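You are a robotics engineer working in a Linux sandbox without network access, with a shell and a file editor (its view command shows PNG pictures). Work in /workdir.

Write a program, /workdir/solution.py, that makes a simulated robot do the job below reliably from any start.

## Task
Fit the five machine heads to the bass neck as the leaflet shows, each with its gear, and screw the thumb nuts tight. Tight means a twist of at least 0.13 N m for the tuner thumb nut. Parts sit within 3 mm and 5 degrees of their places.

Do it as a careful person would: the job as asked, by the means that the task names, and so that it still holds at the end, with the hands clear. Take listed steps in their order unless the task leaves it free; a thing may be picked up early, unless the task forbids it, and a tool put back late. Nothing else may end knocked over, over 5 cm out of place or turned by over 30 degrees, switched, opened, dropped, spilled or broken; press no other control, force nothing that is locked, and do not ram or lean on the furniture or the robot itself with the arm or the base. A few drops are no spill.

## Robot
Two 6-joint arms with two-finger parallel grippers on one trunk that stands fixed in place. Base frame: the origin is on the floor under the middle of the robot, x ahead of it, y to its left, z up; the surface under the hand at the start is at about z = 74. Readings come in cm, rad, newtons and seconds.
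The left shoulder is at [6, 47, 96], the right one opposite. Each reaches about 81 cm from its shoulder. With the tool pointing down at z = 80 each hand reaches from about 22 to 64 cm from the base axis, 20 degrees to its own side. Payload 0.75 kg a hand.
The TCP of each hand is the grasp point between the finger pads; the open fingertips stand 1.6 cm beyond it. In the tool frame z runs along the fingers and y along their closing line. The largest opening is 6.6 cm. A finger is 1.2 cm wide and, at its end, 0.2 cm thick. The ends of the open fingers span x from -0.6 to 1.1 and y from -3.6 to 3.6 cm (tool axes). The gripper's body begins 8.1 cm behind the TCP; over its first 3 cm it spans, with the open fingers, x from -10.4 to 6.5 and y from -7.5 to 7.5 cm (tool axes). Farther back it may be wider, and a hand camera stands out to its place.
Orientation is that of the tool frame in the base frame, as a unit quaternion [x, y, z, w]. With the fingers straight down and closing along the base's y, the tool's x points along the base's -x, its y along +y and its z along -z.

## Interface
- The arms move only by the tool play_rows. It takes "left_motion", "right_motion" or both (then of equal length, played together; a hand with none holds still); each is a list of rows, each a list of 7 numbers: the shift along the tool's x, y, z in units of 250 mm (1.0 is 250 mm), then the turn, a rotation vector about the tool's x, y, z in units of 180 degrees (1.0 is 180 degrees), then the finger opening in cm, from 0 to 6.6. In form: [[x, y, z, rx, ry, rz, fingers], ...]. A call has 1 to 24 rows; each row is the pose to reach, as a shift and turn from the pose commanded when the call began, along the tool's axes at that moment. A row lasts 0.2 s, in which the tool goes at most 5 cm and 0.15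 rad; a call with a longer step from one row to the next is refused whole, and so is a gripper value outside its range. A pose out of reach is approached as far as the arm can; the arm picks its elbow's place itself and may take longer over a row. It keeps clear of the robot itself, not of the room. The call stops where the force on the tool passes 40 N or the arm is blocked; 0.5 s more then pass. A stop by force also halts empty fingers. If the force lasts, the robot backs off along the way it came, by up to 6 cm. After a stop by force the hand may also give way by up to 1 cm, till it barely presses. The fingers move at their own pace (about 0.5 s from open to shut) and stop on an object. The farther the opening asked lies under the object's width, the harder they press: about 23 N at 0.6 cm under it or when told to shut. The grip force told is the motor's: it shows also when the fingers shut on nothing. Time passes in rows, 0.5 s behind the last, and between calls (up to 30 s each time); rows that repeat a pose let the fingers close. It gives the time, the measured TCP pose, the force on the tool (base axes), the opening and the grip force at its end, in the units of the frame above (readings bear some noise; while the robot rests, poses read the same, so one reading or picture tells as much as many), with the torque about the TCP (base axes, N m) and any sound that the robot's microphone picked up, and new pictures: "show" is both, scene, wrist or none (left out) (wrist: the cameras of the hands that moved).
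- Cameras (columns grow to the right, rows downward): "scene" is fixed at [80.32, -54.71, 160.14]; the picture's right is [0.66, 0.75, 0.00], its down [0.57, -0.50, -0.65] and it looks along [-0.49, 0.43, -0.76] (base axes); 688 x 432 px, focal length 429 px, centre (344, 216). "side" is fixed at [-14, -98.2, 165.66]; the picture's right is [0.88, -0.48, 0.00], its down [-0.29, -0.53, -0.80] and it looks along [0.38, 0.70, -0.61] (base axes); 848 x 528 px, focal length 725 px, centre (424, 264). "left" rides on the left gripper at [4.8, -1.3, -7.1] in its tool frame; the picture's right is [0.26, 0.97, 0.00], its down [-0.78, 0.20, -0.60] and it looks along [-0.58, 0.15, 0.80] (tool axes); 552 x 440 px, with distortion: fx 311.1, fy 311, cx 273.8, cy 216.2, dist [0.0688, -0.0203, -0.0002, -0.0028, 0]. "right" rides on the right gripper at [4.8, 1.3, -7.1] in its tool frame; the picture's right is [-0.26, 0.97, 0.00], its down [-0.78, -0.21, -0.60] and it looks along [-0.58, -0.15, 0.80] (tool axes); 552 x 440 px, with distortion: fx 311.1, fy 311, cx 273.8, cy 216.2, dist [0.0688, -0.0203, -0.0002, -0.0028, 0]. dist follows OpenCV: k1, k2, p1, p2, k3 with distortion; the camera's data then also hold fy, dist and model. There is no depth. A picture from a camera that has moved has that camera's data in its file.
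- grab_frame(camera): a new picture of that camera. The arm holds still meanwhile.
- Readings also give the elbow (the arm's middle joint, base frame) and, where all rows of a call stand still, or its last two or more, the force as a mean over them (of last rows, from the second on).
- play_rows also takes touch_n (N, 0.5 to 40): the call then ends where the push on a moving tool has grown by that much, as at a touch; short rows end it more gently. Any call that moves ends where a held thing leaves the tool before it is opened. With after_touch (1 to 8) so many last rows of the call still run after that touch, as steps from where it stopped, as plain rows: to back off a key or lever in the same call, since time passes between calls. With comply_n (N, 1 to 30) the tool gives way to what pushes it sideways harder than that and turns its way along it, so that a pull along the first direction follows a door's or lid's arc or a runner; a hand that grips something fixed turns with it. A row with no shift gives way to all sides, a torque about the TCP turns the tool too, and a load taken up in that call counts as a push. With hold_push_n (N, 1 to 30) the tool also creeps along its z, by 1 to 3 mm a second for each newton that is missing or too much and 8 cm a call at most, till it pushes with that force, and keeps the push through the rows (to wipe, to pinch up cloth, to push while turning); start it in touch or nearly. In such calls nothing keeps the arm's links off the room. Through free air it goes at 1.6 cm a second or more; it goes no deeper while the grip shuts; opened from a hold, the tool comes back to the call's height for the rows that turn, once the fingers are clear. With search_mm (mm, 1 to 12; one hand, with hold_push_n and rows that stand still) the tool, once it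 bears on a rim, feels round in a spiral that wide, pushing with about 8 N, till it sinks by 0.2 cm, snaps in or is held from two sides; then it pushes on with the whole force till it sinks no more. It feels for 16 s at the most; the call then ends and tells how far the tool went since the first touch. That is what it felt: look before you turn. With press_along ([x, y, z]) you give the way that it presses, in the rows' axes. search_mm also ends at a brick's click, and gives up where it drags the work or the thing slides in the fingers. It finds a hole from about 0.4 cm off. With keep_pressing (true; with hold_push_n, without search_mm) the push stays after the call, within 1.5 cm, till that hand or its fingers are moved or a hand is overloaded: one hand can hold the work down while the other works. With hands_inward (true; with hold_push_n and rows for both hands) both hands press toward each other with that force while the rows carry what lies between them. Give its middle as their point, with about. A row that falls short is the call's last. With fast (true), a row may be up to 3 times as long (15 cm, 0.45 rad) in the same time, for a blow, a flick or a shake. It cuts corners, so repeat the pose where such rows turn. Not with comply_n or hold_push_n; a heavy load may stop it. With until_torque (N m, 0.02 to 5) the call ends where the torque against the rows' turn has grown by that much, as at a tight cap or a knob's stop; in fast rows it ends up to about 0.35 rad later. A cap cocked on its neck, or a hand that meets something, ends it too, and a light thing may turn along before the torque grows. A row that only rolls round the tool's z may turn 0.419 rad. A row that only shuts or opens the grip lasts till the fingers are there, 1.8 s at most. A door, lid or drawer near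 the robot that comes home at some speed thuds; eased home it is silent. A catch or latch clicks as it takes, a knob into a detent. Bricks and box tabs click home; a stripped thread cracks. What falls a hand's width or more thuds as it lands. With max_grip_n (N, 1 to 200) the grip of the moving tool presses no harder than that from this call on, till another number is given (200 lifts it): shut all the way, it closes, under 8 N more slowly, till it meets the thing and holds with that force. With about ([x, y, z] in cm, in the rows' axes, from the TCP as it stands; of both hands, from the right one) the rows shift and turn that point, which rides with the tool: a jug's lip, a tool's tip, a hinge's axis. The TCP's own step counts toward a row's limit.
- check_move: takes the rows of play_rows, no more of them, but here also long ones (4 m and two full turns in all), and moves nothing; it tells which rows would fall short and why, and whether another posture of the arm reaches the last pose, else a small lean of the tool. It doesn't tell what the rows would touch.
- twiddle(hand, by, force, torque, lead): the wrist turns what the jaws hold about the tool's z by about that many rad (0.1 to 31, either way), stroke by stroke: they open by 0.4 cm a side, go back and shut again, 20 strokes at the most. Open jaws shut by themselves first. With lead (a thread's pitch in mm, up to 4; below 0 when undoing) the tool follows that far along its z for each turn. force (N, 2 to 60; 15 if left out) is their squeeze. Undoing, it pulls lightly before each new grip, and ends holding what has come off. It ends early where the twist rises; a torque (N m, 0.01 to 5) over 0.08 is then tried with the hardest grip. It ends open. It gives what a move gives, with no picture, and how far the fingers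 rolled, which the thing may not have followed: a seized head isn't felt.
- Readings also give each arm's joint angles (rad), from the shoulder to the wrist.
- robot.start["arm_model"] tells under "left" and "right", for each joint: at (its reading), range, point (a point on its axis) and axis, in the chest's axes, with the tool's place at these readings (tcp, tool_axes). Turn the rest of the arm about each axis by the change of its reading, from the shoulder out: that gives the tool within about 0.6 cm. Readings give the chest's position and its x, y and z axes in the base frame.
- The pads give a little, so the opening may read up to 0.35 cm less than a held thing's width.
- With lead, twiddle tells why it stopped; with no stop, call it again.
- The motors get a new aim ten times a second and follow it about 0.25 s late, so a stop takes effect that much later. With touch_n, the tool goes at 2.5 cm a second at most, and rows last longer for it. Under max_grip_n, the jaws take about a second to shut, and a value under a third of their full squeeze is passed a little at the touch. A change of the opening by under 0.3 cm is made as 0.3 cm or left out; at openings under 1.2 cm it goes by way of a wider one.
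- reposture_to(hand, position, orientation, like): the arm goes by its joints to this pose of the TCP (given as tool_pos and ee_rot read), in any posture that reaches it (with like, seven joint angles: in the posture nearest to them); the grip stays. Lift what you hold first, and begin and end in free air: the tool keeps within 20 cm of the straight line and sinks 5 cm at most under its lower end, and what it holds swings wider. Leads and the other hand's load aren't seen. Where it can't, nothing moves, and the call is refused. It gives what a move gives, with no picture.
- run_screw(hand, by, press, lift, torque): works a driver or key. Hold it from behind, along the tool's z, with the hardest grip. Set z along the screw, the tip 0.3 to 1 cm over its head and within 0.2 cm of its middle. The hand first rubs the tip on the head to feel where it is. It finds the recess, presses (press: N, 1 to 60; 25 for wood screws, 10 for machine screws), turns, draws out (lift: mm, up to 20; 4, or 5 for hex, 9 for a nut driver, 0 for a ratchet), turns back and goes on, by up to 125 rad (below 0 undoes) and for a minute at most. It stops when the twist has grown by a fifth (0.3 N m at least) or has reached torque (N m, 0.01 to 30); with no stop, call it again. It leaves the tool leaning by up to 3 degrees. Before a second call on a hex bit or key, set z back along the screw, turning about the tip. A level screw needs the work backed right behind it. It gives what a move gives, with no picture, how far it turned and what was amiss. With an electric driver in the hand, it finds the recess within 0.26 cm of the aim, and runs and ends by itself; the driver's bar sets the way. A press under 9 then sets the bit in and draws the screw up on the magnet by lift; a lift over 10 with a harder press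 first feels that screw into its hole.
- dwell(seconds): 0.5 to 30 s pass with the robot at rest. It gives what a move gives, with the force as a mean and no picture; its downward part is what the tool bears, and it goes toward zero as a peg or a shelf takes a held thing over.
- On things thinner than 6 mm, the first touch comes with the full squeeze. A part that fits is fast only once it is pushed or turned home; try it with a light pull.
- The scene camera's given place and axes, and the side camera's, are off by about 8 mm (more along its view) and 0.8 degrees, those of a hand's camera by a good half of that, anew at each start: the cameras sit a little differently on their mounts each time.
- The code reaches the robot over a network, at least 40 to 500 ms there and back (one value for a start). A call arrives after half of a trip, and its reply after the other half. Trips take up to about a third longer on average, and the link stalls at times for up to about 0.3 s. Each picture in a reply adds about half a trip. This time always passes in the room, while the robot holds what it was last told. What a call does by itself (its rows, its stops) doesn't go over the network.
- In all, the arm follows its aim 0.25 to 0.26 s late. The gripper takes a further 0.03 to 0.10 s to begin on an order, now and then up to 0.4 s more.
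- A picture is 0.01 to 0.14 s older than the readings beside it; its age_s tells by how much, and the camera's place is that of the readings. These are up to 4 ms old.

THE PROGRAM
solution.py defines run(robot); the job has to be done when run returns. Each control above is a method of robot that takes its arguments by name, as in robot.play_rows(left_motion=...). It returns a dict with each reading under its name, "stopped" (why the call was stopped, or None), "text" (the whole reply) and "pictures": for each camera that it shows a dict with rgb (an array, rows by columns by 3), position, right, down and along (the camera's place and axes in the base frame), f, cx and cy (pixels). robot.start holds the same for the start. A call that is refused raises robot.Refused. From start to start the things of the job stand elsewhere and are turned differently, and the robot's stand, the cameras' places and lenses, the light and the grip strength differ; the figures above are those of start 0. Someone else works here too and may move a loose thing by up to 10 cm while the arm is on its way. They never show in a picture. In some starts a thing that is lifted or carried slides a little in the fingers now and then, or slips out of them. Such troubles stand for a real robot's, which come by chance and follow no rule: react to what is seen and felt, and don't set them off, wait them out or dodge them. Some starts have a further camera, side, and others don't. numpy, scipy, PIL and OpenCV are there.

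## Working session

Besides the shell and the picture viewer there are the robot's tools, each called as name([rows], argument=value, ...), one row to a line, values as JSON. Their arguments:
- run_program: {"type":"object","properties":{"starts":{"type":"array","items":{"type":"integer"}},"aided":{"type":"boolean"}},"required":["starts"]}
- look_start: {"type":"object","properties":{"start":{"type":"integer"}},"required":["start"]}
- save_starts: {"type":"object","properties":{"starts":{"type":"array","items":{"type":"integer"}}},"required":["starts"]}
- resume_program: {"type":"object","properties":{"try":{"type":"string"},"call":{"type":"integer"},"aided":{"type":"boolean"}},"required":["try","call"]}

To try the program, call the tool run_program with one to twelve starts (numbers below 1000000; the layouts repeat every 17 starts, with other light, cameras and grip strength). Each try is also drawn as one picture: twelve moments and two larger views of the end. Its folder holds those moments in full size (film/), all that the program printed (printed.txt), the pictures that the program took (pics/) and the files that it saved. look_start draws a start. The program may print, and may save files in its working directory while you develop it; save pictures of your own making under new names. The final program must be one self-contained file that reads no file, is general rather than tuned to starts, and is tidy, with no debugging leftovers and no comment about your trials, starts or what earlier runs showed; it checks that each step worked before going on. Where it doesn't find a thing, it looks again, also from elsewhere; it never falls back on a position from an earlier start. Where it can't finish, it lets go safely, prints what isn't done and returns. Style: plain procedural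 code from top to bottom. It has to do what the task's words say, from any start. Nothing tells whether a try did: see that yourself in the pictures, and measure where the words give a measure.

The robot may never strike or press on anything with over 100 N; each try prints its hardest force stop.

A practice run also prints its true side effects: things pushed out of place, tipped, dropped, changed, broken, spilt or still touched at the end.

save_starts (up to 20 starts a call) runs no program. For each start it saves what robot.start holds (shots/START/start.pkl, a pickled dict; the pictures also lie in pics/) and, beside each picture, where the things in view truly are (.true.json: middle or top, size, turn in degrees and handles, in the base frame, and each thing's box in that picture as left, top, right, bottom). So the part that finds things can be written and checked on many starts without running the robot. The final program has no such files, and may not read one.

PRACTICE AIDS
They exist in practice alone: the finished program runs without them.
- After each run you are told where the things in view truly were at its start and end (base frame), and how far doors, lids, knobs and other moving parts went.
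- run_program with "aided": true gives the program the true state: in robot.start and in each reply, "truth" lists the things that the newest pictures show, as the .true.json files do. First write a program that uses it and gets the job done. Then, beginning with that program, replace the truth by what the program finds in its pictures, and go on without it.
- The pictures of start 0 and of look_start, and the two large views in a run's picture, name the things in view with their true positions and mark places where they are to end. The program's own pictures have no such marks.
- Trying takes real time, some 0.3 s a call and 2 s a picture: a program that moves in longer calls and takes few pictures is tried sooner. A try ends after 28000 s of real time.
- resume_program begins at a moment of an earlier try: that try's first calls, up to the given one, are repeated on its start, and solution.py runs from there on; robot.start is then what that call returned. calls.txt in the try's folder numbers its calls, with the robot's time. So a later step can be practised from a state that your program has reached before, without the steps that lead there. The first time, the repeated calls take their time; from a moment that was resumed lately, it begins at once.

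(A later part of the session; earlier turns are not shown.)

```bash
cd /workdir && ls && ls src dev exp runs && wc -l src/*.py dev/*.py && cat src/10_math.py src/20_arm.py
```

```text
dev
exp
pics
runs
shots
solution.py
src
start0
v
dev:
Hs.pkl
arm.py
ba.pkl
ba.py
ba2.py
base0.py
build.py
cal13.pkl
fit0.py
headfit.pkl
init.py
kin0.py
kin1.py
lib.py
plot.py
rect.py
sheet.py
show.py
t1.py
t2.py
t3.py
tools.py
vis0.py

exp:
e1.py
e2.py
e3.py
e4.py
e5.py
e6.py
e7.py
e8.py

runs:
002_start1
003_start0
004_start0
005_start0
006_start0
006_start1
006_start2
006_start3
007_start0
007_start13
007_start3
008_start3
008_start9
009_start3
010_start9
011_start9
012_start9
013_start9
014_start9
015_start9
016_start9
017_start9
018_start9
019_start9

src:
10_math.py
20_arm.py
30_camera.py
35_room.py
40_holes.py
45_survey.py
50_shapes.py
  100 src/10_math.py
  158 src/20_arm.py
   85 src/30_camera.py
  104 src/35_room.py
  115 src/40_holes.py
   51 src/45_survey.py
  143 src/50_shapes.py
   28 dev/arm.py
   62 dev/ba.py
   42 dev/ba2.py
   48 dev/base0.py
    9 dev/build.py
   59 dev/fit0.py
    7 dev/init.py
   21 dev/kin0.py
   33 dev/kin1.py
    7 dev/lib.py
   19 dev/plot.py
   22 dev/rect.py
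   14 dev/sheet.py
   13 dev/show.py
   25 dev/t1.py
   29 dev/t2.py
   18 dev/t3.py
   70 dev/tools.py
   45 dev/vis0.py
 1327 total
"""Fit five machine heads, their gears and their thumb nuts to the bass neck.

Lengths are in cm. Places are given in the board's frame: its origin is on the floor under
the middle of the work board, x runs across the board away from the robot, y along it toward
the headstock, z up. Each arm is calibrated against the holes in the headstock and the racks.
"""
from types import SimpleNamespace

import cv2
import numpy as np
from scipy import ndimage
from scipy.spatial.transform import Rotation

inv, norm = np.linalg.inv, np.linalg.norm
UP = np.array([0.0, 0.0, 1.0])
DOWN = np.diag([-1.0, 1.0, -1.0])
job = SimpleNamespace()


class Trouble(Exception):
    """A step that did not work."""


# ---------------------------------------------------------------- poses

def turn(vector):
    return cv2.Rodrigues(np.asarray(vector, float))[0]


def turn_of(R):
    return Rotation.from_matrix(R[..., :3, :3]).as_rotvec()


def rot_x(a):
    return turn([a, 0, 0])


def rot_y(a):
    return turn([0, a, 0])


def rot_z(a):
    return turn([0, 0, a])


def unit(v):
    return np.asarray(v, float) / norm(v, axis=-1, keepdims=True)


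def wrap(a):
    return (a + np.pi) % (2 * np.pi) - np.pi


def pose(R=np.eye(3), p=(0, 0, 0)):
    T = np.eye(4)
    T[:3, :3], T[:3, 3] = R, p
    return T


def shifted(T, by):
    return pose(p=by) @ T


def turned(T, vector, about):
    R = turn(vector)
    return pose(R, about - R @ about) @ T


def nudged(T, x):
    """T moved in its own axes by a shift x[:3] and a turn x[3:]."""
    return T @ pose(turn(x[3:6]), x[:3])


def apply(T, points):
    return np.asarray(points, float) @ T[:3, :3].T + T[:3, 3]


def blend(A, B, share):
    R = turn(turn_of(B[:3, :3] @ A[:3, :3].T) * share) @ A[:3, :3]
    return pose(R, A[:3, 3] + (B[:3, 3] - A[:3, 3]) * share)


def gap(A, B):
    """Distance and angle between two poses."""
    cos = (np.trace(A[:3, :3].T @ B[:3, :3]) - 1) / 2
    return norm(A[:3, 3] - B[:3, 3]), np.arccos(np.clip(cos, -1, 1))


def solve(residual, x, spread, scale, rounds=4):
    """Robust least squares with a Gaussian prior about zero; gives x and its information."""
    x, prior = np.array(x, float), np.diag(1 / np.square(spread))
    for _ in range(rounds):
        r = residual(x)
        J = np.stack([(residual(x + 1e-5 * e) - r) / 1e-5 for e in np.eye(len(x))], 1) / scale
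        w = 1 / (1 + (r / (2 * scale)) ** 2)
        information = J.T @ (J * w[:, None]) + prior
        x -= np.linalg.solve(information, J.T @ (w * r / scale) + prior @ x)
    return x, information


# ---------------------------------------------------------------- the arms

SIDE = {"left": -1, "right": 1}
OTHER = {"left": "right", "right": "left"}
UPPER_ARM, FOREARM, HAND, ELBOW_OFFSET = 30.59, 30.0, 19.975, 0.1974
LOWEST = np.array([-2.9, -1.7, 0.50, -2.9, 0.22, -2.95])
HIGHEST = np.array([2.9, 1.17, 2.95, 2.9, 2.12, 2.95])
FRICTION = np.array([4.5, 14.0, 2.0, 1.0, 0.5, 2.5]) / 1000   # rad by which a joint trails its aim
WIDE = 6.6


def shoulder(hand):
    return np.array([6.0, -47.0 * SIDE[hand], 96.0])


def links(hand, q):
    """Axis and place of each joint, and the tool's pose, in the base frame."""
    s, start = SIDE[hand], shoulder(hand)
    A = rot_z(s * q[0])
    elbow = start + A @ rot_y(q[1] + ELBOW_OFFSET)[:, 2] * UPPER_ARM
    B = A @ rot_y(q[1] + q[2])
    wrist = elbow + B[:, 2] * FOREARM
    C = B @ rot_z(s * q[3])
    R = C @ rot_y(q[4]) @ rot_z(s * q[5])
    axes = np.array([s * UP, A[:, 1], A[:, 1], s * B[:, 2], C[:, 1], s * R[:, 2]])
    return axes, np.array([start, start, elbow, wrist, wrist, wrist]), pose(R, wrist + R[:, 2] * HAND)


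def forward(hand, q):
    return links(hand, q)[2]


def jacobian(hand, q, point=(0, 0, 0)):
    axes, places, T = links(hand, q)
    return np.vstack([np.cross(axes, apply(T, point) - places).T, axes.T])


def inverse(hand, T):
    """Joint angles for one or many tool poses in the base frame; a stretched arm if too far."""
    s = SIDE[hand]
    w = T[..., :3, 3] - T[..., :3, 2] * HAND - shoulder(hand)
    d = norm(w, axis=-1)
    swing, slope = np.arctan2(w[..., 1], w[..., 0]), np.arccos(w[..., 2] / d)
    a = np.arccos(np.clip((UPPER_ARM ** 2 + d * d - FOREARM ** 2) / (2 * UPPER_ARM * d), -1, 1))
    b = np.arccos(np.clip((FOREARM ** 2 + d * d - UPPER_ARM ** 2) / (2 * FOREARM * d), -1, 1))
    forearm = Rotation.from_euler("ZY", np.stack([swing, slope + b], -1)).as_matrix()
    M = np.swapaxes(forearm, -1, -2) @ T[..., :3, :3]
    return np.stack([s * swing, slope - a - ELBOW_OFFSET, a + b + ELBOW_OFFSET,
                     s * np.arctan2(M[..., 1, 2], M[..., 0, 2]), np.arccos(np.clip(M[..., 2, 2], -1, 1)),
                     s * np.arctan2(M[..., 2, 1], -M[..., 2, 0])], -1)


def slack(q):
    """How far the joint nearest to the end of its useful range is from it."""
    return np.minimum(q - LOWEST, HIGHEST - q).min(-1)


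def true_pose(hand, q, calibration=None):
    """Where the tool truly is on the board when its joints read q."""
    c = job.arm[hand].calibration if calibration is None else calibration
    return shifted(forward(hand, q + c[:6]), -c[12:15])


def joints_for(hand, T):
    """The joint readings that truly put the tool at T."""
    c = job.arm[hand].calibration
    return inverse(hand, shifted(T, c[12:15])) - c[:6]


def tool(hand):
    return true_pose(hand, job.arm[hand].q)


def note(reply):
    job.reply = reply
    for hand, arm in job.arm.items():
        arm.read = pose(Rotation.from_quat(reply[hand + "_ee_rot"]).as_matrix(), reply[hand + "_tool_pos"])
        arm.q, arm.width = inverse(hand, arm.read), reply[hand + "_width"]
        arm.force, arm.moment = np.array(reply[hand + "_contact_force"]), np.array(reply[hand + "_moment"])


def play(hand, aims, openings=None, **options):
    """Send tool aims (base frame) as rows. Gives the reason if the robot stopped."""
    arm = job.arm[hand]
    openings = np.broadcast_to(arm.opening if openings is None else openings, len(aims))
    show, done = options.pop("show", None), 0
    while done < len(aims):
        rows = []
        for aim, opening in zip(aims[done:done + 24], openings[done:]):
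            D = inv(arm.aim) @ aim
            if norm(turn_of(D)) > 2.6:
                break
            rows.append([round(float(v), 8) for v in (*D[:3, 3] / 25, *turn_of(D) / np.pi, opening)])
        done += len(rows)
        if show and done == len(aims):
            options["show"] = show
        note(job.robot.play_rows(**{hand + "_motion": rows}, **options))
        arm.aim, arm.opening = aims[done - 1], rows[-1][6]
        if job.reply["stopped"]:
            arm.aim = arm.read
            return job.reply["stopped"]
    return None


def follow(hand, path, openings=None, rest=1, learn=0.8, **options):
    """Go through joint readings, each joint aimed ahead by its friction and its usual miss."""
    arm = job.arm[hand]
    last, aims = arm.q.copy(), []
    for q in path:
        moves = abs(q - last) > 0.0003
        arm.way[moves], last[moves] = np.sign(q - last)[moves], q[moves]
        aim, before = forward(hand, q + arm.bias + arm.way * FRICTION), aims[-1] if aims else arm.aim
        steps = int(max(gap(before, aim) / np.array([4.8, 0.145]))) + 1
        aims += [blend(before, aim, (k + 1) / steps) for k in range(steps)]
    stopped = play(hand, aims + aims[-1:] * rest, openings, **options)
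    if not stopped:
        arm.bias += learn * (path[-1] - arm.q)
    return stopped


def straight(hand, goal, step=2.0, start=None):
    """Joint readings along a straight way of the tool."""
    start = tool(hand) if start is None else start
    n = int(max(gap(start, goal) / np.array([step, 0.05 * step]))) + 1
    return joints_for(hand, np.array([blend(start, goal, (k + 1) / n) for k in range(n)]))


def miss_of(hand, goal, point):
    """The shift of the tool's given point, and the turn, that lead to the goal."""
    T = tool(hand)
    return np.r_[apply(goal, point) - apply(T, point), turn_of(goal[:3, :3] @ T[:3, :3].T)]


def correction(hand, miss, point, allowed):
    """The joints' change for a small move; the two stiff joints turn back only if they must."""
    arm = job.arm[hand]
    A, b = jacobian(hand, arm.q + arm.calibration[:6], point) / allowed[:, None], miss / allowed
    best = None
    for still in ([], [0], [1], [0, 1]):
        free = [k for k in range(6) if k not in still]
        change = np.zeros(6)
        change[free] = np.linalg.solve(A[:, free].T @ A[:, free] + np.eye(len(free)) * 60.0 ** 2, A[:, free].T @ b)
        cost = np.sum((A @ change - b) ** 2) + (change * arm.way < 0) @ [1, 3, 0, 0, 0, 0]
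        if best is None or cost < best[0]:
            best = cost, change
    return best[1]


def settle(hand, goal, point=(0, 0, 0), within=(0.05, 0.1, 0.015), tries=10):
    """Correct the pose till the tool's given point is within so much sideways, in height and in angle."""
    allowed = np.repeat(within, [2, 1, 3])
    for k in range(tries + 1):
        miss = miss_of(hand, goal, point)
        if max(norm(part) for part in np.split(miss / allowed, [2, 3])) < 1 or k == tries:
            return k
        follow(hand, [job.arm[hand].q + correction(hand, miss, point, allowed)], rest=0)
```

```bash
cd /workdir && cat src/30_camera.py src/35_room.py src/40_holes.py
```

```text
# ---------------------------------------------------------------- pictures

def nominal_mount(hand):
    s = SIDE[hand]
    axes = [[-s * 0.2563, -0.776, -0.5766], [0.9666, -s * 0.2056, -s * 0.1527], [0, -0.5966, 0.8026]]
    return pose(Rotation.from_matrix(axes).as_matrix(), [4.8, 1.3 * s, -7.05])


MOUNT = {hand: nominal_mount(hand) for hand in SIDE}
MAT_TINT = (0.65, -0.08)


def tints(rgb):
    """How much redder and how much bluer than green each pixel is."""
    level = np.log(rgb.astype(np.float32) + 6)
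    return level[..., 0] - level[..., 1], level[..., 2] - level[..., 1]


def as_view(hand, picture):
    """A hand camera's picture together with the joint readings that belong to it."""
    arm = job.arm[hand]
    axes = Rotation.from_matrix(np.stack([picture[k] for k in ("right", "down", "along")], 1)).as_matrix()
    q = inverse(hand, pose(axes @ MOUNT[hand][:3, :3].T, arm.read[:3, 3]))
    K = np.array([[picture["f"], 0, picture["cx"]], [0, picture["fy"], picture["cy"]], [0, 0, 1]])
    rgb = np.asarray(picture["rgb"], np.uint8)
    red, blue = tints(cv2.resize(rgb, None, fx=0.2, fy=0.2, interpolation=cv2.INTER_AREA))
    mat = (red > 0.4) & (abs(blue) < 0.22)
    if mat.mean() > 0.1:
        arm.casts.append([np.median(red[mat]) - MAT_TINT[0], 0, np.median(blue[mat]) - MAT_TINT[1]])
    return SimpleNamespace(hand=hand, q=q, width=arm.width, K=K, dist=np.array(picture["dist"], float), rgb=rgb, maps={},
                           gains=np.exp(-np.median(arm.casts[-15:], 0)).astype(np.float32),
                           other=(job.arm[OTHER[hand]].q, job.arm[OTHER[hand]].width))


def snap(hand):
    play(hand, [job.arm[hand].aim], show="wrist")
    return as_view(hand, job.reply["pictures"][hand])


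def mount(hand, calibration=None):
    c = job.arm[hand].calibration if calibration is None else calibration
    return nudged(MOUNT[hand], c[6:12])


def camera(view, calibration=None):
    return true_pose(view.hand, view.q, calibration) @ mount(view.hand, calibration)


def project(view, points):
    """Pixels of points given in the camera's frame."""
    depth = np.maximum(points[..., 2], 0.3)
    x, y = points[..., 0] / depth, points[..., 1] / depth
    k1, k2, p1, p2 = view.dist[:4]
    r = np.minimum(x * x + y * y, 2.0)
    g = 1 + k1 * r + k2 * r * r
    flat = np.stack([x * g + 2 * p1 * x * y + p2 * (r + 2 * x * x), y * g + p1 * (r + 2 * y * y) + 2 * p2 * x * y], -1)
    return flat * np.diag(view.K)[:2] + view.K[:2, 2]


def on_level(view, C, pixels, z):
    """Where the rays through these pixels meet the level z."""
    flat = cv2.undistortPoints(np.asarray(pixels, float).reshape(-1, 1, 2), view.K, view.dist)[:, 0]
    rays = np.c_[flat, np.ones(len(flat))] @ C[:3, :3].T
    return C[:3, 3] + rays * ((z - C[2, 3]) / np.minimum(rays[:, 2], -0.02))[:, None]


def in_frame(view, pixels, margin=3):
    return ((pixels > margin) & (pixels < np.array(view.rgb.shape[1::-1]) - 1 - margin)).all(-1)


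def sample(image, pixels):
    pixels = pixels.astype(np.float32)
    return cv2.remap(image, pixels[..., 0], pixels[..., 1], cv2.INTER_LINEAR, borderMode=cv2.BORDER_REPLICATE)


def looking_at(hand, target, distance, R):
    """The tool pose with these axes that puts the target in the middle of the picture."""
    return pose(R, target - R @ apply(MOUNT[hand], [0, 0, distance]))


def circle(radius, n, z=0.0):
    a = np.arange(n) * 2 * np.pi / n
    return np.stack([radius * np.cos(a), radius * np.sin(a), np.full(n, z)], 1)


# ---------------------------------------------------------------- keeping clear

def box(low, high):
    low, high = np.array(low, float), np.array(high, float)
    return SimpleNamespace(T=pose(p=(low + high) / 2), half=(high - low) / 2, round=False)


def rod(start, end, radius):
    start, end = np.array(start, float), np.array(end, float)
    R = Rotation.align_vectors([end - start], [UP])[0].as_matrix()
    return SimpleNamespace(T=pose(R, (start + end) / 2), half=np.array([radius, radius, norm(end - start) / 2]), round=True)


def placed(T, solids):
    return [SimpleNamespace(T=T @ s.T, half=s.half, round=s.round) for s in solids]


def distance(solids, points, enough=6.0):
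    """How far each point is from the nearest solid, up to enough; below zero inside one."""
    flat = points.reshape(-1, 3).astype(np.float32)
    least = np.full(len(flat), enough, np.float32)
    low, high = flat.min(0) - enough, flat.max(0) + enough
    for s in solids:
        reach = abs(s.T[:3, :3]) @ s.half
        if (s.T[:3, 3] - reach < high).all() and (s.T[:3, 3] + reach > low).all():
            x, y, z = abs(s.T[:3, :3].T.astype(np.float32) @ (flat - s.T[:3, 3].astype(np.float32)).T)
            a, b, c = s.half.astype(np.float32)
            x, y, z = (np.hypot(x, y) - a, -enough, z - c) if s.round else (x - a, y - b, z - c)
            outside = np.sqrt(np.maximum(x, 0) ** 2 + np.maximum(y, 0) ** 2 + np.maximum(z, 0) ** 2)
            least = np.minimum(least, outside + np.minimum(np.maximum(np.maximum(x, y), z), 0))
    return least.reshape(points.shape[:-1])


FURNITURE = [box([-22, -200, 50], [200, 200, 74.0]), box([-17, -53, 60], [17, 53, 75.3]),
             box([-1.1, 6, 75], [8.5, 26.3, 79.2]), box([0.2, -53, 75], [7.2, 6, 79.2]),
             box([-6.2, 38.2, 75], [-2.7, 51.6, 78.7]), box([9.9, 31, 75], [13.3, 51.6, 78.7]),
             box([18, -35, 74], [45, 25, 102]), box([19, 25, 74], [45, 70, 82])]


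# A finger in the tool's frame, from its tip back: z, least x, greatest x, thickness.
FINGER = np.array([[1.62, -0.12, 0.9, 0.17], [0, -0.8, 1.35, 0.68], [-2, -1.55, 1.95, 1.45],
                   [-4, -2.3, 2.55, 2.1], [-5.4, -2.7, 3.3, 2.25], [-6.3, -2.5, 3.1, 2.25]])


def finger(side, opening, levels=FINGER[:, 0], across=(0, 1)):
    rows = np.stack([np.interp(-np.array(levels), -FINGER[:, 0], column) for column in FINGER.T], 1)
    return np.array([[low + (high - low) * x, side * (opening / 2 + y * thick), z]
                     for z, low, high, thick in rows for x in across for y in (0, 1)])


def corners(xs, ys, zs):
    return np.array([[x, y, z] for x in xs for y in ys for z in zs], float)


BODY = np.vstack([corners((-3.5, 2.7), (-7.6, -3.8, 0, 3.8, 7.6), (-7.3, -9.5)), corners((4.3, 6.7), (-2.5, 2.5), (-6.6, -9)),
                  corners((-11, -6.5), (-2.5, 2.5), (-9.3, -13.7)), corners((-4, 4), (-4, 4), (-15, -22))])


def gripper(opening):
    """Points on the fingers and on the gripper's body, in the tool's frame."""
    return np.vstack([finger(-1, opening), finger(1, opening), BODY])


def clearance(poses, points, solids, enough=6.0):
    """For each tool pose, the least distance of these points of the tool from the solids."""
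    places = np.einsum("nij,kj->nki", poses[:, :3, :3], points) + poses[:, None, :3, 3]
    return distance(solids, places, enough).min(1)


def joint_way(a, b):
    n = int(abs(b - a).max() / 0.06) + 1
    return a + (b - a) * (np.arange(1, n + 1) / n)[:, None]


def thinned(hand, path):
    """As few of these joint readings as the longest row allows."""
    kept, poses, last = [], [forward(hand, q) for q in path], job.arm[hand].read
    for k, T in enumerate(poses):
        if k == len(path) - 1 or max(gap(last, poses[k + 1]) / np.array([4.2, 0.125])) > 1:
            kept.append(path[k])
            last = T
    return kept


def travel(hand, goal, opening=None, **options):
    """Go to the goal, over whatever lies between."""
    arm = job.arm[hand]
    start, end = tool(hand), joints_for(hand, goal)
    points, solids = gripper(WIDE), FURNITURE + [box([-22, -60, 74], [18, 70, 81.5])]
    room = min(2.5, *clearance(np.array([start, goal]), points, solids) - 0.3)
    for rise in (0, 4, 8, 13, 20):
        ups = [straight(hand, shifted(T, rise * UP), start=T) for T in (start, goal)]
        path = np.vstack([ups[0], joint_way(ups[0][-1], ups[1][-1]), ups[1][::-1], end])
        if clearance(np.array([true_pose(hand, q) for q in path]), points, solids).min() >= room:
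            return follow(hand, thinned(hand, path), opening, **options)
    raise Trouble("no free way for the %s hand" % hand)


def park(hand):
    s = SIDE[hand]
    follow_to = true_pose(hand, inverse(hand, pose(rot_z(s * 0.3) @ DOWN, [27, -s * 42, 100])))
    travel(hand, follow_to)


# ---------------------------------------------------------------- the board and the calibration

TABLE_TOP, MAT_TOP, RACK_TOP, NECK_TOP = 74.0, 75.3, 78.7, 79.2
PIN = np.array([0.0, 1.9, 0.0])
# Seats of a machine head, its paddle along the seat's x: the far side of the headstock comes first.
SEATS = [pose(rot_z(a), [x, y, NECK_TOP]) for x, y, a in
         [(5.8, 11.85, 0), (5.8, 17.65, 0), (1.6, 9.85, np.pi), (1.6, 15.65, np.pi), (1.6, 21.45, np.pi)]]
RACK_SEATS = [pose(rot_z(np.pi), [x, y, RACK_TOP]) for x, y in
              [(-4.42, 42.05), (-4.42, 49.25), (11.6, 34.9), (11.6, 42.1), (11.6, 49.3)]]
HOLES = np.array([apply(T, p) for T in SEATS + RACK_SEATS for p in (np.zeros(3), PIN)])
HOLE_RADII = np.array([0.747, 0.252] * 5 + [0.782, 0.317] * 5)
HEADSTOCK = HOLES[:10].mean(0)
# Expected size of: the joints' offsets, the camera's shift and turn on its mount, the board's place,
# and the shift of the racks against the neck.
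CALIBRATION_SPREAD = np.array([0.1, 0.02, 0.02, 0.06, 0.06, 0.04, 0.6, 0.6, 0.6, 0.009, 0.009, 0.009, 300, 300, 1, 0.15, 0.15, 0.05])


def dark_spots(view):
    """Pixel place and radius of each round dark spot on a bright ground."""
    green = cv2.GaussianBlur(view.rgb[..., 1].astype(np.float32), (0, 0), 0.6)
    ground = cv2.morphologyEx(green, cv2.MORPH_CLOSE, np.ones((51, 51), np.uint8))
    spots = []
    for share in (0.72, 0.55):
        dark = ((green < share * ground) & (ground > 100)).astype(np.uint8)
        for contour in cv2.findContours(dark, cv2.RETR_LIST, cv2.CHAIN_APPROX_NONE)[0]:
            if len(contour) < 7:
                continue
            middle, (short, long), _ = cv2.fitEllipse(contour)
            if 0.35 * long < short and long < 60 and abs(cv2.contourArea(contour) / (np.pi * short * long / 4) - 1) < 0.1:
                if all(norm(np.subtract(middle, s[:2])) > 3 for s in spots):
                    spots.append((*middle, long / 2 + 0.5))
    return np.array(spots).reshape(-1, 3)


def hole_middle(view, C, k, near):
    """The pixel of hole k's middle, from its rim about the pixel near; None if the rim isn't whole."""
    local = apply(inv(C), HOLES[k] + np.vstack([circle(HOLE_RADII[k], 32), np.zeros(3)]))
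    pixels = project(view, local)
    rim, middle = pixels[:-1], pixels[-1]
    along = np.roll(rim, 1, 0) - np.roll(rim, -1, 0)
    out = unit(np.stack([along[:, 1], -along[:, 0]], 1))
    out *= np.sign(((rim - middle) * out).sum(1))[:, None]
    bright = view.maps.setdefault("bright", view.rgb[..., :2].mean(2, dtype=np.float32))
    shift, steps = near - rim.mean(0), np.arange(-3.5, 3.6, 0.25)
    for _ in range(2):
        line = sample(bright, (rim + shift)[:, None] + steps[:, None] * out[:, None])
        rise, at = line[:, 8:] - line[:, :-8], steps[4:-4]
        top = rise.max(1)
        w = np.maximum(rise - top[:, None] / 2, 0) * (abs(at - at[rise.argmax(1)][:, None]) < 1.6) + 1e-9
        offset, A = (w * at).sum(1) / w.sum(1), np.c_[out, np.ones(32)]
        good = (top > 10) & in_frame(view, rim + shift)
        if good.sum() < 28:
            return None
        fit = np.linalg.lstsq(A[good], offset[good], rcond=None)[0]
        shift += fit[:2]
    return middle + shift if (A @ fit - offset)[good].std() < 0.4 and abs(fit[2]) < 1.3 else None


def match_holes(view, reach, enough):
    """Tell which dark spots are which holes, if the board lies within reach of where it is thought."""
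    C, spots = camera(view), dark_spots(view)
    if len(spots) < enough:
        return None
    places = on_level(view, C, spots[:, :2], NECK_TOP - 0.2)
    radii = spots[:, 2] * apply(inv(C), places)[:, 2] / view.K[0, 0]
    alike = abs(np.log(np.maximum(radii, 0.01)[:, None] / HOLE_RADII)) < 0.45
    tries = []
    for i, k in zip(*np.nonzero(alike & (HOLE_RADII > 0.5))):
        shift = (places[i] - HOLES[k]) * [1, 1, 0]
        for angle in (0, -0.06, 0.06) if reach > 1 else (0,):
            if norm(shift) < reach:
                moved = apply(turned(pose(p=-shift), [0, 0, angle], HOLES[k]), places)
                miss = norm(moved[:, None, :2] - HOLES[:, :2], axis=2) + 9 * ~alike
                tries.append((np.maximum(1 - (miss.min(0) / 0.8) ** 2, 0).sum(), shift, miss))
    if not tries:
        return None
    score, shift, miss = max(tries, key=lambda t: t[0])
    rival = max([t[0] for t in tries if norm(t[1] - shift) > 1.5], default=0)
    if score < 0.75 * enough or score < rival + 1:
        return None
    middles = {k: hole_middle(view, shifted(C, -shift), k, spots[miss[:, k].argmin(), :2])
               for k in np.nonzero(miss.min(0) < 0.8)[0]}
    view.holes = {k: p for k, p in middles.items() if p is not None}
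    return shift if len(view.holes) >= enough - 1 else None


def hole_misses(view, calibration):
    k = np.array(list(view.holes))
    seen = project(view, apply(inv(camera(view, calibration)), HOLES[k] + (k >= 10)[:, None] * calibration[15:18]))
    return (seen - np.array(list(view.holes.values()))).ravel()


def calibrate(hand, view):
    """Use the holes in this picture, if there are any, to improve the arm's calibration."""
    arm = job.arm[hand]
    n = len(arm.views)
    shift = match_holes(view, 40 if n == 0 else 3.5 if n < 5 else 1.0, 7 if n == 0 else 5 if n < 5 else 3)
    if shift is None:
        return False
    start = arm.calibration.copy()
    if n == 0:
        start[12:15] += shift
    views = arm.views + [view]

    def misses(c):
        return np.concatenate([hole_misses(v, c) for v in views])

    rough = solve(misses, start, CALIBRATION_SPREAD, 10.0, 4)[0] if n < 6 else start
    calibration, information = solve(misses, rough, CALIBRATION_SPREAD, 0.4, 3)
    if np.median(abs(hole_misses(view, calibration))) > 1.5:
        return False
    arm.views, arm.calibration, arm.information = views, calibration, information
    return True
```

```bash
cd /workdir && cat src/45_survey.py src/50_shapes.py dev/init.py dev/tools.py
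```

```text
def axes_for(lean, toward, roll):
    """Tool axes that point down, leaning the fingers toward a bearing, the camera away from roll."""
    return turn(lean * np.array([np.sin(toward), -np.cos(toward), 0])) @ rot_z(roll) @ DOWN


def find_board(hand):
    """Look about until the holes of the headstock are found."""
    s = SIDE[hand]
    for x, y in [(51, 3), (51, 3 + 10 * s), (51, 3 - 10 * s), (60, 0), (42, 0), (55, -20), (55, 25)]:
        for roll, distance_ in ((0.5 * s, 30), (1.0 * s, 25)):
            T = looking_at(hand, np.array([x, y, NECK_TOP]), distance_, axes_for(0.05, roll, roll))
            q = inverse(hand, T)
            if slack(q) > -0.1:
                follow(hand, thinned(hand, joint_way(job.arm[hand].q, q)))
                if calibrate(hand, snap(hand)):
                    return
    raise Trouble("the %s hand's camera doesn't find the headstock" % hand)


def calibrate_arm(hand, count):
    """Take the pictures of the holes that teach the most about the arm."""
    arm = job.arm[hand]
    random, choices = np.random.default_rng(0), []
    targets = [HEADSTOCK] * 6 + ([HOLES[10:14].mean(0), HOLES[14:].mean(0)] if hand == "left" else [])
    while len(choices) < 90:
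        target = targets[random.integers(len(targets))] + random.normal(0, 2, 3) * [1, 1, 0]
        T = looking_at(hand, target, random.uniform(13, 26), axes_for(*random.uniform([0, -np.pi, -np.pi], [0.9, np.pi, np.pi])))
        if slack(joints_for(hand, T)) > 0.05 and (T @ MOUNT[hand])[2, 2] < -0.7 and \
                clearance(T[None], gripper(WIDE), FURNITURE)[0] > 5.5:
            choices.append(T)
    lessons = []
    for T in choices:
        view = SimpleNamespace(**{**vars(arm.views[0]), "q": joints_for(hand, T)})
        pixels = project(view, apply(inv(camera(view)), HOLES))
        free = (pixels[:, 1] < 140) | (abs(pixels[:, 0] - view.K[0, 2]) < 0.45 * pixels[:, 1])
        view.holes = {k: pixels[k] for k in np.nonzero(in_frame(view, pixels, 15) & free)[0]}
        J = np.stack([hole_misses(view, arm.calibration + 1e-5 * e) / 1e-5 for e in np.eye(18)], 1) \
            if len(view.holes) > 5 else np.zeros((1, 18))
        lessons.append(J.T @ J / 0.5 ** 2)
    for _ in range(2 * count):
        if len(arm.views) >= count:
            return
        ways = np.array([abs(joints_for(hand, T) - arm.q).max() for T in choices])
        gains = np.linalg.slogdet(arm.information + np.array(lessons))[1] - np.linalg.slogdet(arm.information)[1]
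        k = np.argmax(gains / (1 + ways * (3 if len(arm.views) < 3 else 0.5)))
        lessons.pop(k)
        travel(hand, choices.pop(k))
        calibrate(hand, snap(hand))
    raise Trouble("the %s arm can't be calibrated" % hand)


# ---------------------------------------------------------------- the parts and their outlines in a picture

def drum(radius, low, high, at=(0, 0), n=24):
    return np.vstack([circle(radius, n, low), circle(radius, n, high)]) + [*at, 0]


def head_pieces():
    """A machine head as convex pieces: z along its stud, x toward its paddle, the origin under its plate."""
    ring = drum(0.42, 0, 0.17, n=12)
    plate = np.vstack([ring + [x, y, 0] for x in (-1.12, 1.12) for y in (-1.03, 2.11)])
    paddle = np.vstack([drum(0.94, -0.18, 0.18, n=32), drum(1, -0.09, 0.09, n=32)])
    a = np.arctan2(paddle[:, 1], paddle[:, 0])
    paddle[:, :2] *= (1 - 0.035 * np.cos(3 * a) - 0.013 * np.cos(5 * a))[:, None] * [1.527, 1.675]
    return [plate, np.vstack([drum(0.69, -3.01, 0), circle(0.62, 24, -3.08)]), drum(0.33, 0.17, 0.82), drum(0.21, 0.82, 1.5),
            drum(0.17, -0.54, 0, PIN[:2]), paddle + [5.35, 1.94, 0.69],
            drum(0.39, -1.23, 1.23, (1.94, 0.69))[:, [2, 0, 1]], drum(0.27, 1.47, 4.0, (1.94, 0.69))[:, [2, 0, 1]],
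            corners((1.23, 1.47), (1.53, 2.35), (0.17, 1.16)), corners((-1.47, -1.23), (1.53, 2.35), (0.17, 1.16))]


HEAD = SimpleNamespace(pieces=head_pieces(), look="metal", middle=np.array([2.0, 1.0, 0.0]), solids=[
    box([-1.54, -1.45, 0], [1.54, 2.53, 0.18]), rod([0, 0, -3.2], [0, 0, 0], 0.7), rod([0, 0, 0], [0, 0, 1.6], 0.35),
    box([-1.48, 1.53, 0], [1.48, 2.35, 1.17]), rod([1.4, 1.94, 0.7], [4, 1.94, 0.7], 0.27),
    rod([5.3, 1.94, 0.5], [5.3, 1.94, 0.9], 1.68), rod([0, 1.9, -0.6], [0, 1.9, 0], 0.2)])
GEAR = SimpleNamespace(pieces=[drum(1.31, 0, 0.7, n=40)], look="brass", middle=np.array([0, 0, 0.35]),
                       solids=[rod([0, 0, 0], [0, 0, 0.7], 1.36)])
NUT = SimpleNamespace(pieces=[np.vstack([drum(0.885, 0, 0.95, n=32), circle(0.78, 32, 1.1)])], look="black",
                      middle=np.array([0, 0, 0.55]), solids=[rod([0, 0, 0], [0, 0, 1.1], 0.9)])
# Colour differences count in full at an edge; brightness, which highlights spoil, counts a little.
EDGE_COLOURS = {"metal": np.float32([[1, -0.5, 0.08], [-1, -0.5, 0.08], [0, 0.95, 0.05]]),
                "brass": np.float32([[0.3, -0.5, 0.1], [-0.3, -0.5, 0.1], [0, 1.0, 0.05]]),
                "black": np.float32([[0.6, 0, 0], [0, 0.6, 0], [0, 0, 0.4]])}


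def hull_mask(view, hulls):
    mask = np.zeros(view.rgb.shape[:2], np.uint8)
    for hull in hulls:
        cv2.fillConvexPoly(mask, np.round(np.clip(hull, -3000, 3000) * 16).astype(np.int32), 1, shift=4)
    return mask


def hidden(view):
    """The pixels that the fingers of either hand cover."""
    if "hidden" not in view.maps:
        levels, hulls = np.r_[1.62, np.arange(1, -6.1, -0.5)], []
        other = inv(camera(view)) @ true_pose(OTHER[view.hand], view.other[0])
        for M, width in [(inv(mount(view.hand)), view.width)] + [(other, view.other[1])] * int(other[2, 3] > 5):
            for side in (-1, 1):
                pixels = project(view, apply(M, finger(side, width, levels, (0, 0.5, 1))))
                pixels = pixels.reshape(len(levels), -1, 2).astype(np.float32)
                hulls += [cv2.convexHull(np.vstack(pixels[k:k + 2]))[:, 0] for k in range(len(levels) - 1)]
        view.maps["hidden"] = cv2.dilate(hull_mask(view, hulls), np.ones((7, 7), np.uint8))
    return view.maps["hidden"]


def likeness(view, look):
    """For each pixel, 0 to 1: how much it looks like bright metal, brass or black plastic."""
    if look not in view.maps:
        rgb = cv2.GaussianBlur(view.rgb * view.gains, (0, 0), 0.7)
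        red, blue = tints(rgb)
        green = rgb[..., 1]
        if look == "metal":
            like = np.exp(-0.5 * (np.where(red > 0, red / 0.25, red / 0.1) ** 2 + (np.minimum(blue - 0.03, 0) / 0.1) ** 2))
        elif look == "brass":
            like = np.maximum(np.clip((-blue - 0.25) / 0.25, 0, 1), np.clip((green - 225) / 20, 0, 1))
        else:
            like = np.clip((0.5 - red) / 0.25, 0, 1) * np.clip((150 - green) / 40, 0, 1) * np.clip((red + 0.14) / 0.08, 0, 1)
            like = np.maximum(like * np.clip((blue + 0.25) / 0.1, 0, 1), np.clip((50 - rgb.max(2)) / 20, 0, 1))
        view.maps[look] = like.astype(np.float32)
    return view.maps[look]


def outline(view, M, shape, spacing=2.5):
    """The visible outline of a part at M in the camera's frame: its points, their pixels and normals."""
    hulls, rows = [], []
    for piece in shape.pieces:
        pixels = project(view, apply(M, piece))
        order = cv2.convexHull(pixels.astype(np.float32), returnPoints=False)[:, 0]
        loop = np.r_[order, order[0]]
        sides = np.diff(pixels[loop], axis=0) + 1e-9
        length = np.r_[0, np.cumsum(norm(sides, axis=1))]
        at = np.arange(spacing / 2, min(length[-1], 2000), spacing)
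        k = np.searchsorted(length, at) - 1
        share = ((at - length[k]) / (length[k + 1] - length[k]))[:, None]
        rows.append(np.c_[piece[loop[k]] * (1 - share) + piece[loop[k + 1]] * share, unit(sides[k][:, ::-1] * [1, -1])])
        hulls.append(pixels[order])
    rows = np.vstack(rows)
    pixels = project(view, apply(M, rows[:, :3]))
    beside = pixels + 2.2 * rows[:, 3:]
    seen = in_frame(view, beside)
    x, y = np.round(beside[seen]).astype(int).T
    seen[seen] = (hull_mask(view, hulls) | hidden(view))[y, x] == 0
    return rows[seen, :3], pixels[seen], rows[seen, 3:]


def edges(view, look, pixels, normals, reach):
    """How far along each normal the part's edge lies, and how clear it is."""
    if "edge " + look not in view.maps:
        view.maps["edge " + look] = (view.rgb * view.gains) @ EDGE_COLOURS[look]
    steps = np.arange(-reach - 2, reach + 2.1, 0.5)
    lines = pixels[:, None] + steps[:, None] * normals[:, None]
    colour, like, at = sample(view.maps["edge " + look], lines), sample(likeness(view, look), lines), steps[4:-4]
    change = norm(colour[:, 5:-3] - colour[:, 3:-5], axis=2)
    merit = np.sqrt(change) * np.maximum(like[:, :-8] - like[:, 8:] + 0.15, 0.02) * np.exp(-0.5 * (at / reach) ** 2)
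    change *= abs(at - at[merit.argmax(1)][:, None]) < 1.3
    w = np.maximum(change - change.max(1, keepdims=True) / 2, 0) + 1e-9
    return (w * at).sum(1) / w.sum(1), np.clip(merit.max(1) / 2, 0, 1)


def fit(shape, sights, T, spread, reaches):
    """Fit a part's pose to sights, each a view with the pose of T's frame in its camera.

    Gives the pose, the share of the outline that lies on an edge, and the outline's length.
    """
    x, share, length = np.zeros(6), 0.0, 0
    for reach in reaches:
        found = []
        for view, M in sights:
            points, pixels, normals = outline(view, M @ nudged(T, x), shape, max(2.0, reach / 2))
            if len(points):
                offset, weight = edges(view, shape.look, pixels, normals, reach)
                found.append((view, M, points, pixels + offset[:, None] * normals, normals, weight))
        if not found:
            return T, 0.0, 0

        def misses(y):
            P = nudged(T, y)
            return np.concatenate([((project(view, apply(M @ P, points)) - goal) * normals).sum(1) * weight
                                   for view, M, points, goal, normals, weight in found])

        x = solve(misses, x, spread, max(reach / 5, 0.5), 2)[0]
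        weight = np.concatenate([f[5] for f in found])
        share, length = np.mean(weight * (abs(misses(x)) < 1.2 * weight)), len(weight)
    return nudged(T, x), float(share), length


def on_board(views):
    return [(view, inv(camera(view))) for view in views]


def in_hand(views):
    return [(view, inv(mount(view.hand))) for view in views]


def begin(robot):
    job.robot = robot
    job.arm = {hand: SimpleNamespace(calibration=np.r_[np.zeros(12), 46.0, -14.0, np.zeros(4)], views=[], casts=[np.zeros(3)], opening=WIDE,
                                     way=np.zeros(6), bias=np.zeros(6), information=np.diag(CALIBRATION_SPREAD ** -2.0)) for hand in SIDE}
    note(robot.start)
    for arm in job.arm.values():
        arm.aim = arm.read
# ---- development helpers
import pickle as _pk, time as _time, os as _os
np.set_printoptions(suppress=True, precision=3, linewidth=200)
class Counted:
    def __init__(self, robot, n=0):
        self.r, self.n, self.start, self.Refused = robot, n, robot.start, robot.Refused
    def __getattr__(self, name):
        f = getattr(self.r, name)
        def g(**kw):
            self.n += 1
            return f(**kw)
        return g
LOG = []
def keep(view, tag='', **kw):
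    LOG.append(dict(tag=tag, view=view, C=camera(view), n=job.robot.n, tools={h: tool(h) for h in SIDE}, q={h: job.arm[h].q for h in SIDE},
                    widths={h: job.arm[h].width for h in SIDE}, **kw))
    return view
def _strip():
    for a in job.arm.values():
        for v in a.views: v.maps = {}
    for e in LOG:
        if 'view' in e: e['view'].maps = {}
def save():
    _strip()
    _pk.dump(dict(log=LOG, arm=job.arm), open('log.pkl', 'wb'))
def checkpoint(name):
    _strip()
    d = {k: v for k, v in vars(job).items() if k not in ('robot', 'reply')}
    _pk.dump(dict(job=d, n=job.robot.n), open('cp_%s.pkl' % name, 'wb'))
    print('checkpoint', name, 'call', job.robot.n, 'clock', job.reply['clock'])
def restore(robot, path):
    d = _pk.load(open(path, 'rb'))
    vars(job).update(d['job'])
    job.robot = Counted(robot, d['n'])
    note(robot.start)
    for a in job.arm.values():
        if not hasattr(a,'way'): a.way, a.bias = np.zeros(6), np.zeros(6)
def tell(hand, tag='', goal=None):
    a = job.arm[hand]; T = tool(hand)
    s = '' if goal is None else ' miss %s %s' % ((T[:3, 3] - goal[:3, 3]).round(2), np.degrees(turn_of(T[:3, :3] @ goal[:3, :3].T)).round(1))
    print('%d t%.0f %s %s at %s F %s M %s w %.2f g %.0f%s %s' % (job.robot.n, job.reply['clock'], hand[0], tag, T[:3, 3].round(2), a.force, a.moment, a.width, job.reply[hand + '_grip_force'], s, job.reply['stopped'] or ''))
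TIP = np.array([0.39, 0.0, 1.62])
def pinch(R, point, depth):
    """tool pose: the fingertips' lowest corner is depth under point, and the pads cover the point"""
    up = R.T @ UP
    lean = np.arctan2(abs(up[0]), -up[2]); side = -np.sign(up[0]) if abs(up[0]) > 1e-6 else 1.0
    corner = TIP + [0.51 * side, 0, 0]
    flat = unit((R[:, 0] * side) * [1, 1, 0])
    return pose(R, np.asarray(point) - depth * UP + flat * 0.51 * np.cos(2 * lean) - R @ corner)
def grip(hand, opening, rows=2, **kw):
    play(hand, [job.arm[hand].aim] * rows, opening, **kw)
def look_from(hand, target, dist, lean, toward, roll, tag=''):
    T = looking_at(hand, np.array(target, float), dist, axes_for(lean, toward, roll))
    travel(hand, T)
    return keep(snap(hand), tag)
def said():
    t=job.reply['text']; return ' | '.join(l for l in t.split('\n') if not any(l.startswith(p) for p in ('clock','left_','right_','chest','left joints','right joints')))
def held_at(h,X,S,pt,tag=''):
    P=inv(S)@tool(h)@X
    a=job.arm[h]
    print('%d %s tip %s ang %s F %s w %.2f %s'%(job.robot.n,tag,(apply(P,pt)).round(2),np.degrees(turn_of(P)).round(1),a.force,a.width,said()))
    return apply(P,pt)
def lower(h,G,steps=(2,1,0.5,0.2,0),opening=None):
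    for dz in steps:
        follow(h,straight(h,shifted(G,dz*UP),0.25),opening,learn=0.6)
def infit(h,shape,X,spread,tag='held'):
    v=keep(snap(h),tag,held=X,shape=shape.look)
    Y,share,n=fit(shape,in_hand([v]),X,spread,[10,6,4,3,2]); D=inv(X)@Y; print('in hand',D[:3,3].round(2),np.degrees(turn_of(D)).round(1),round(share,2),n)
    LOG[-1]['held']=Y
    return Y
```

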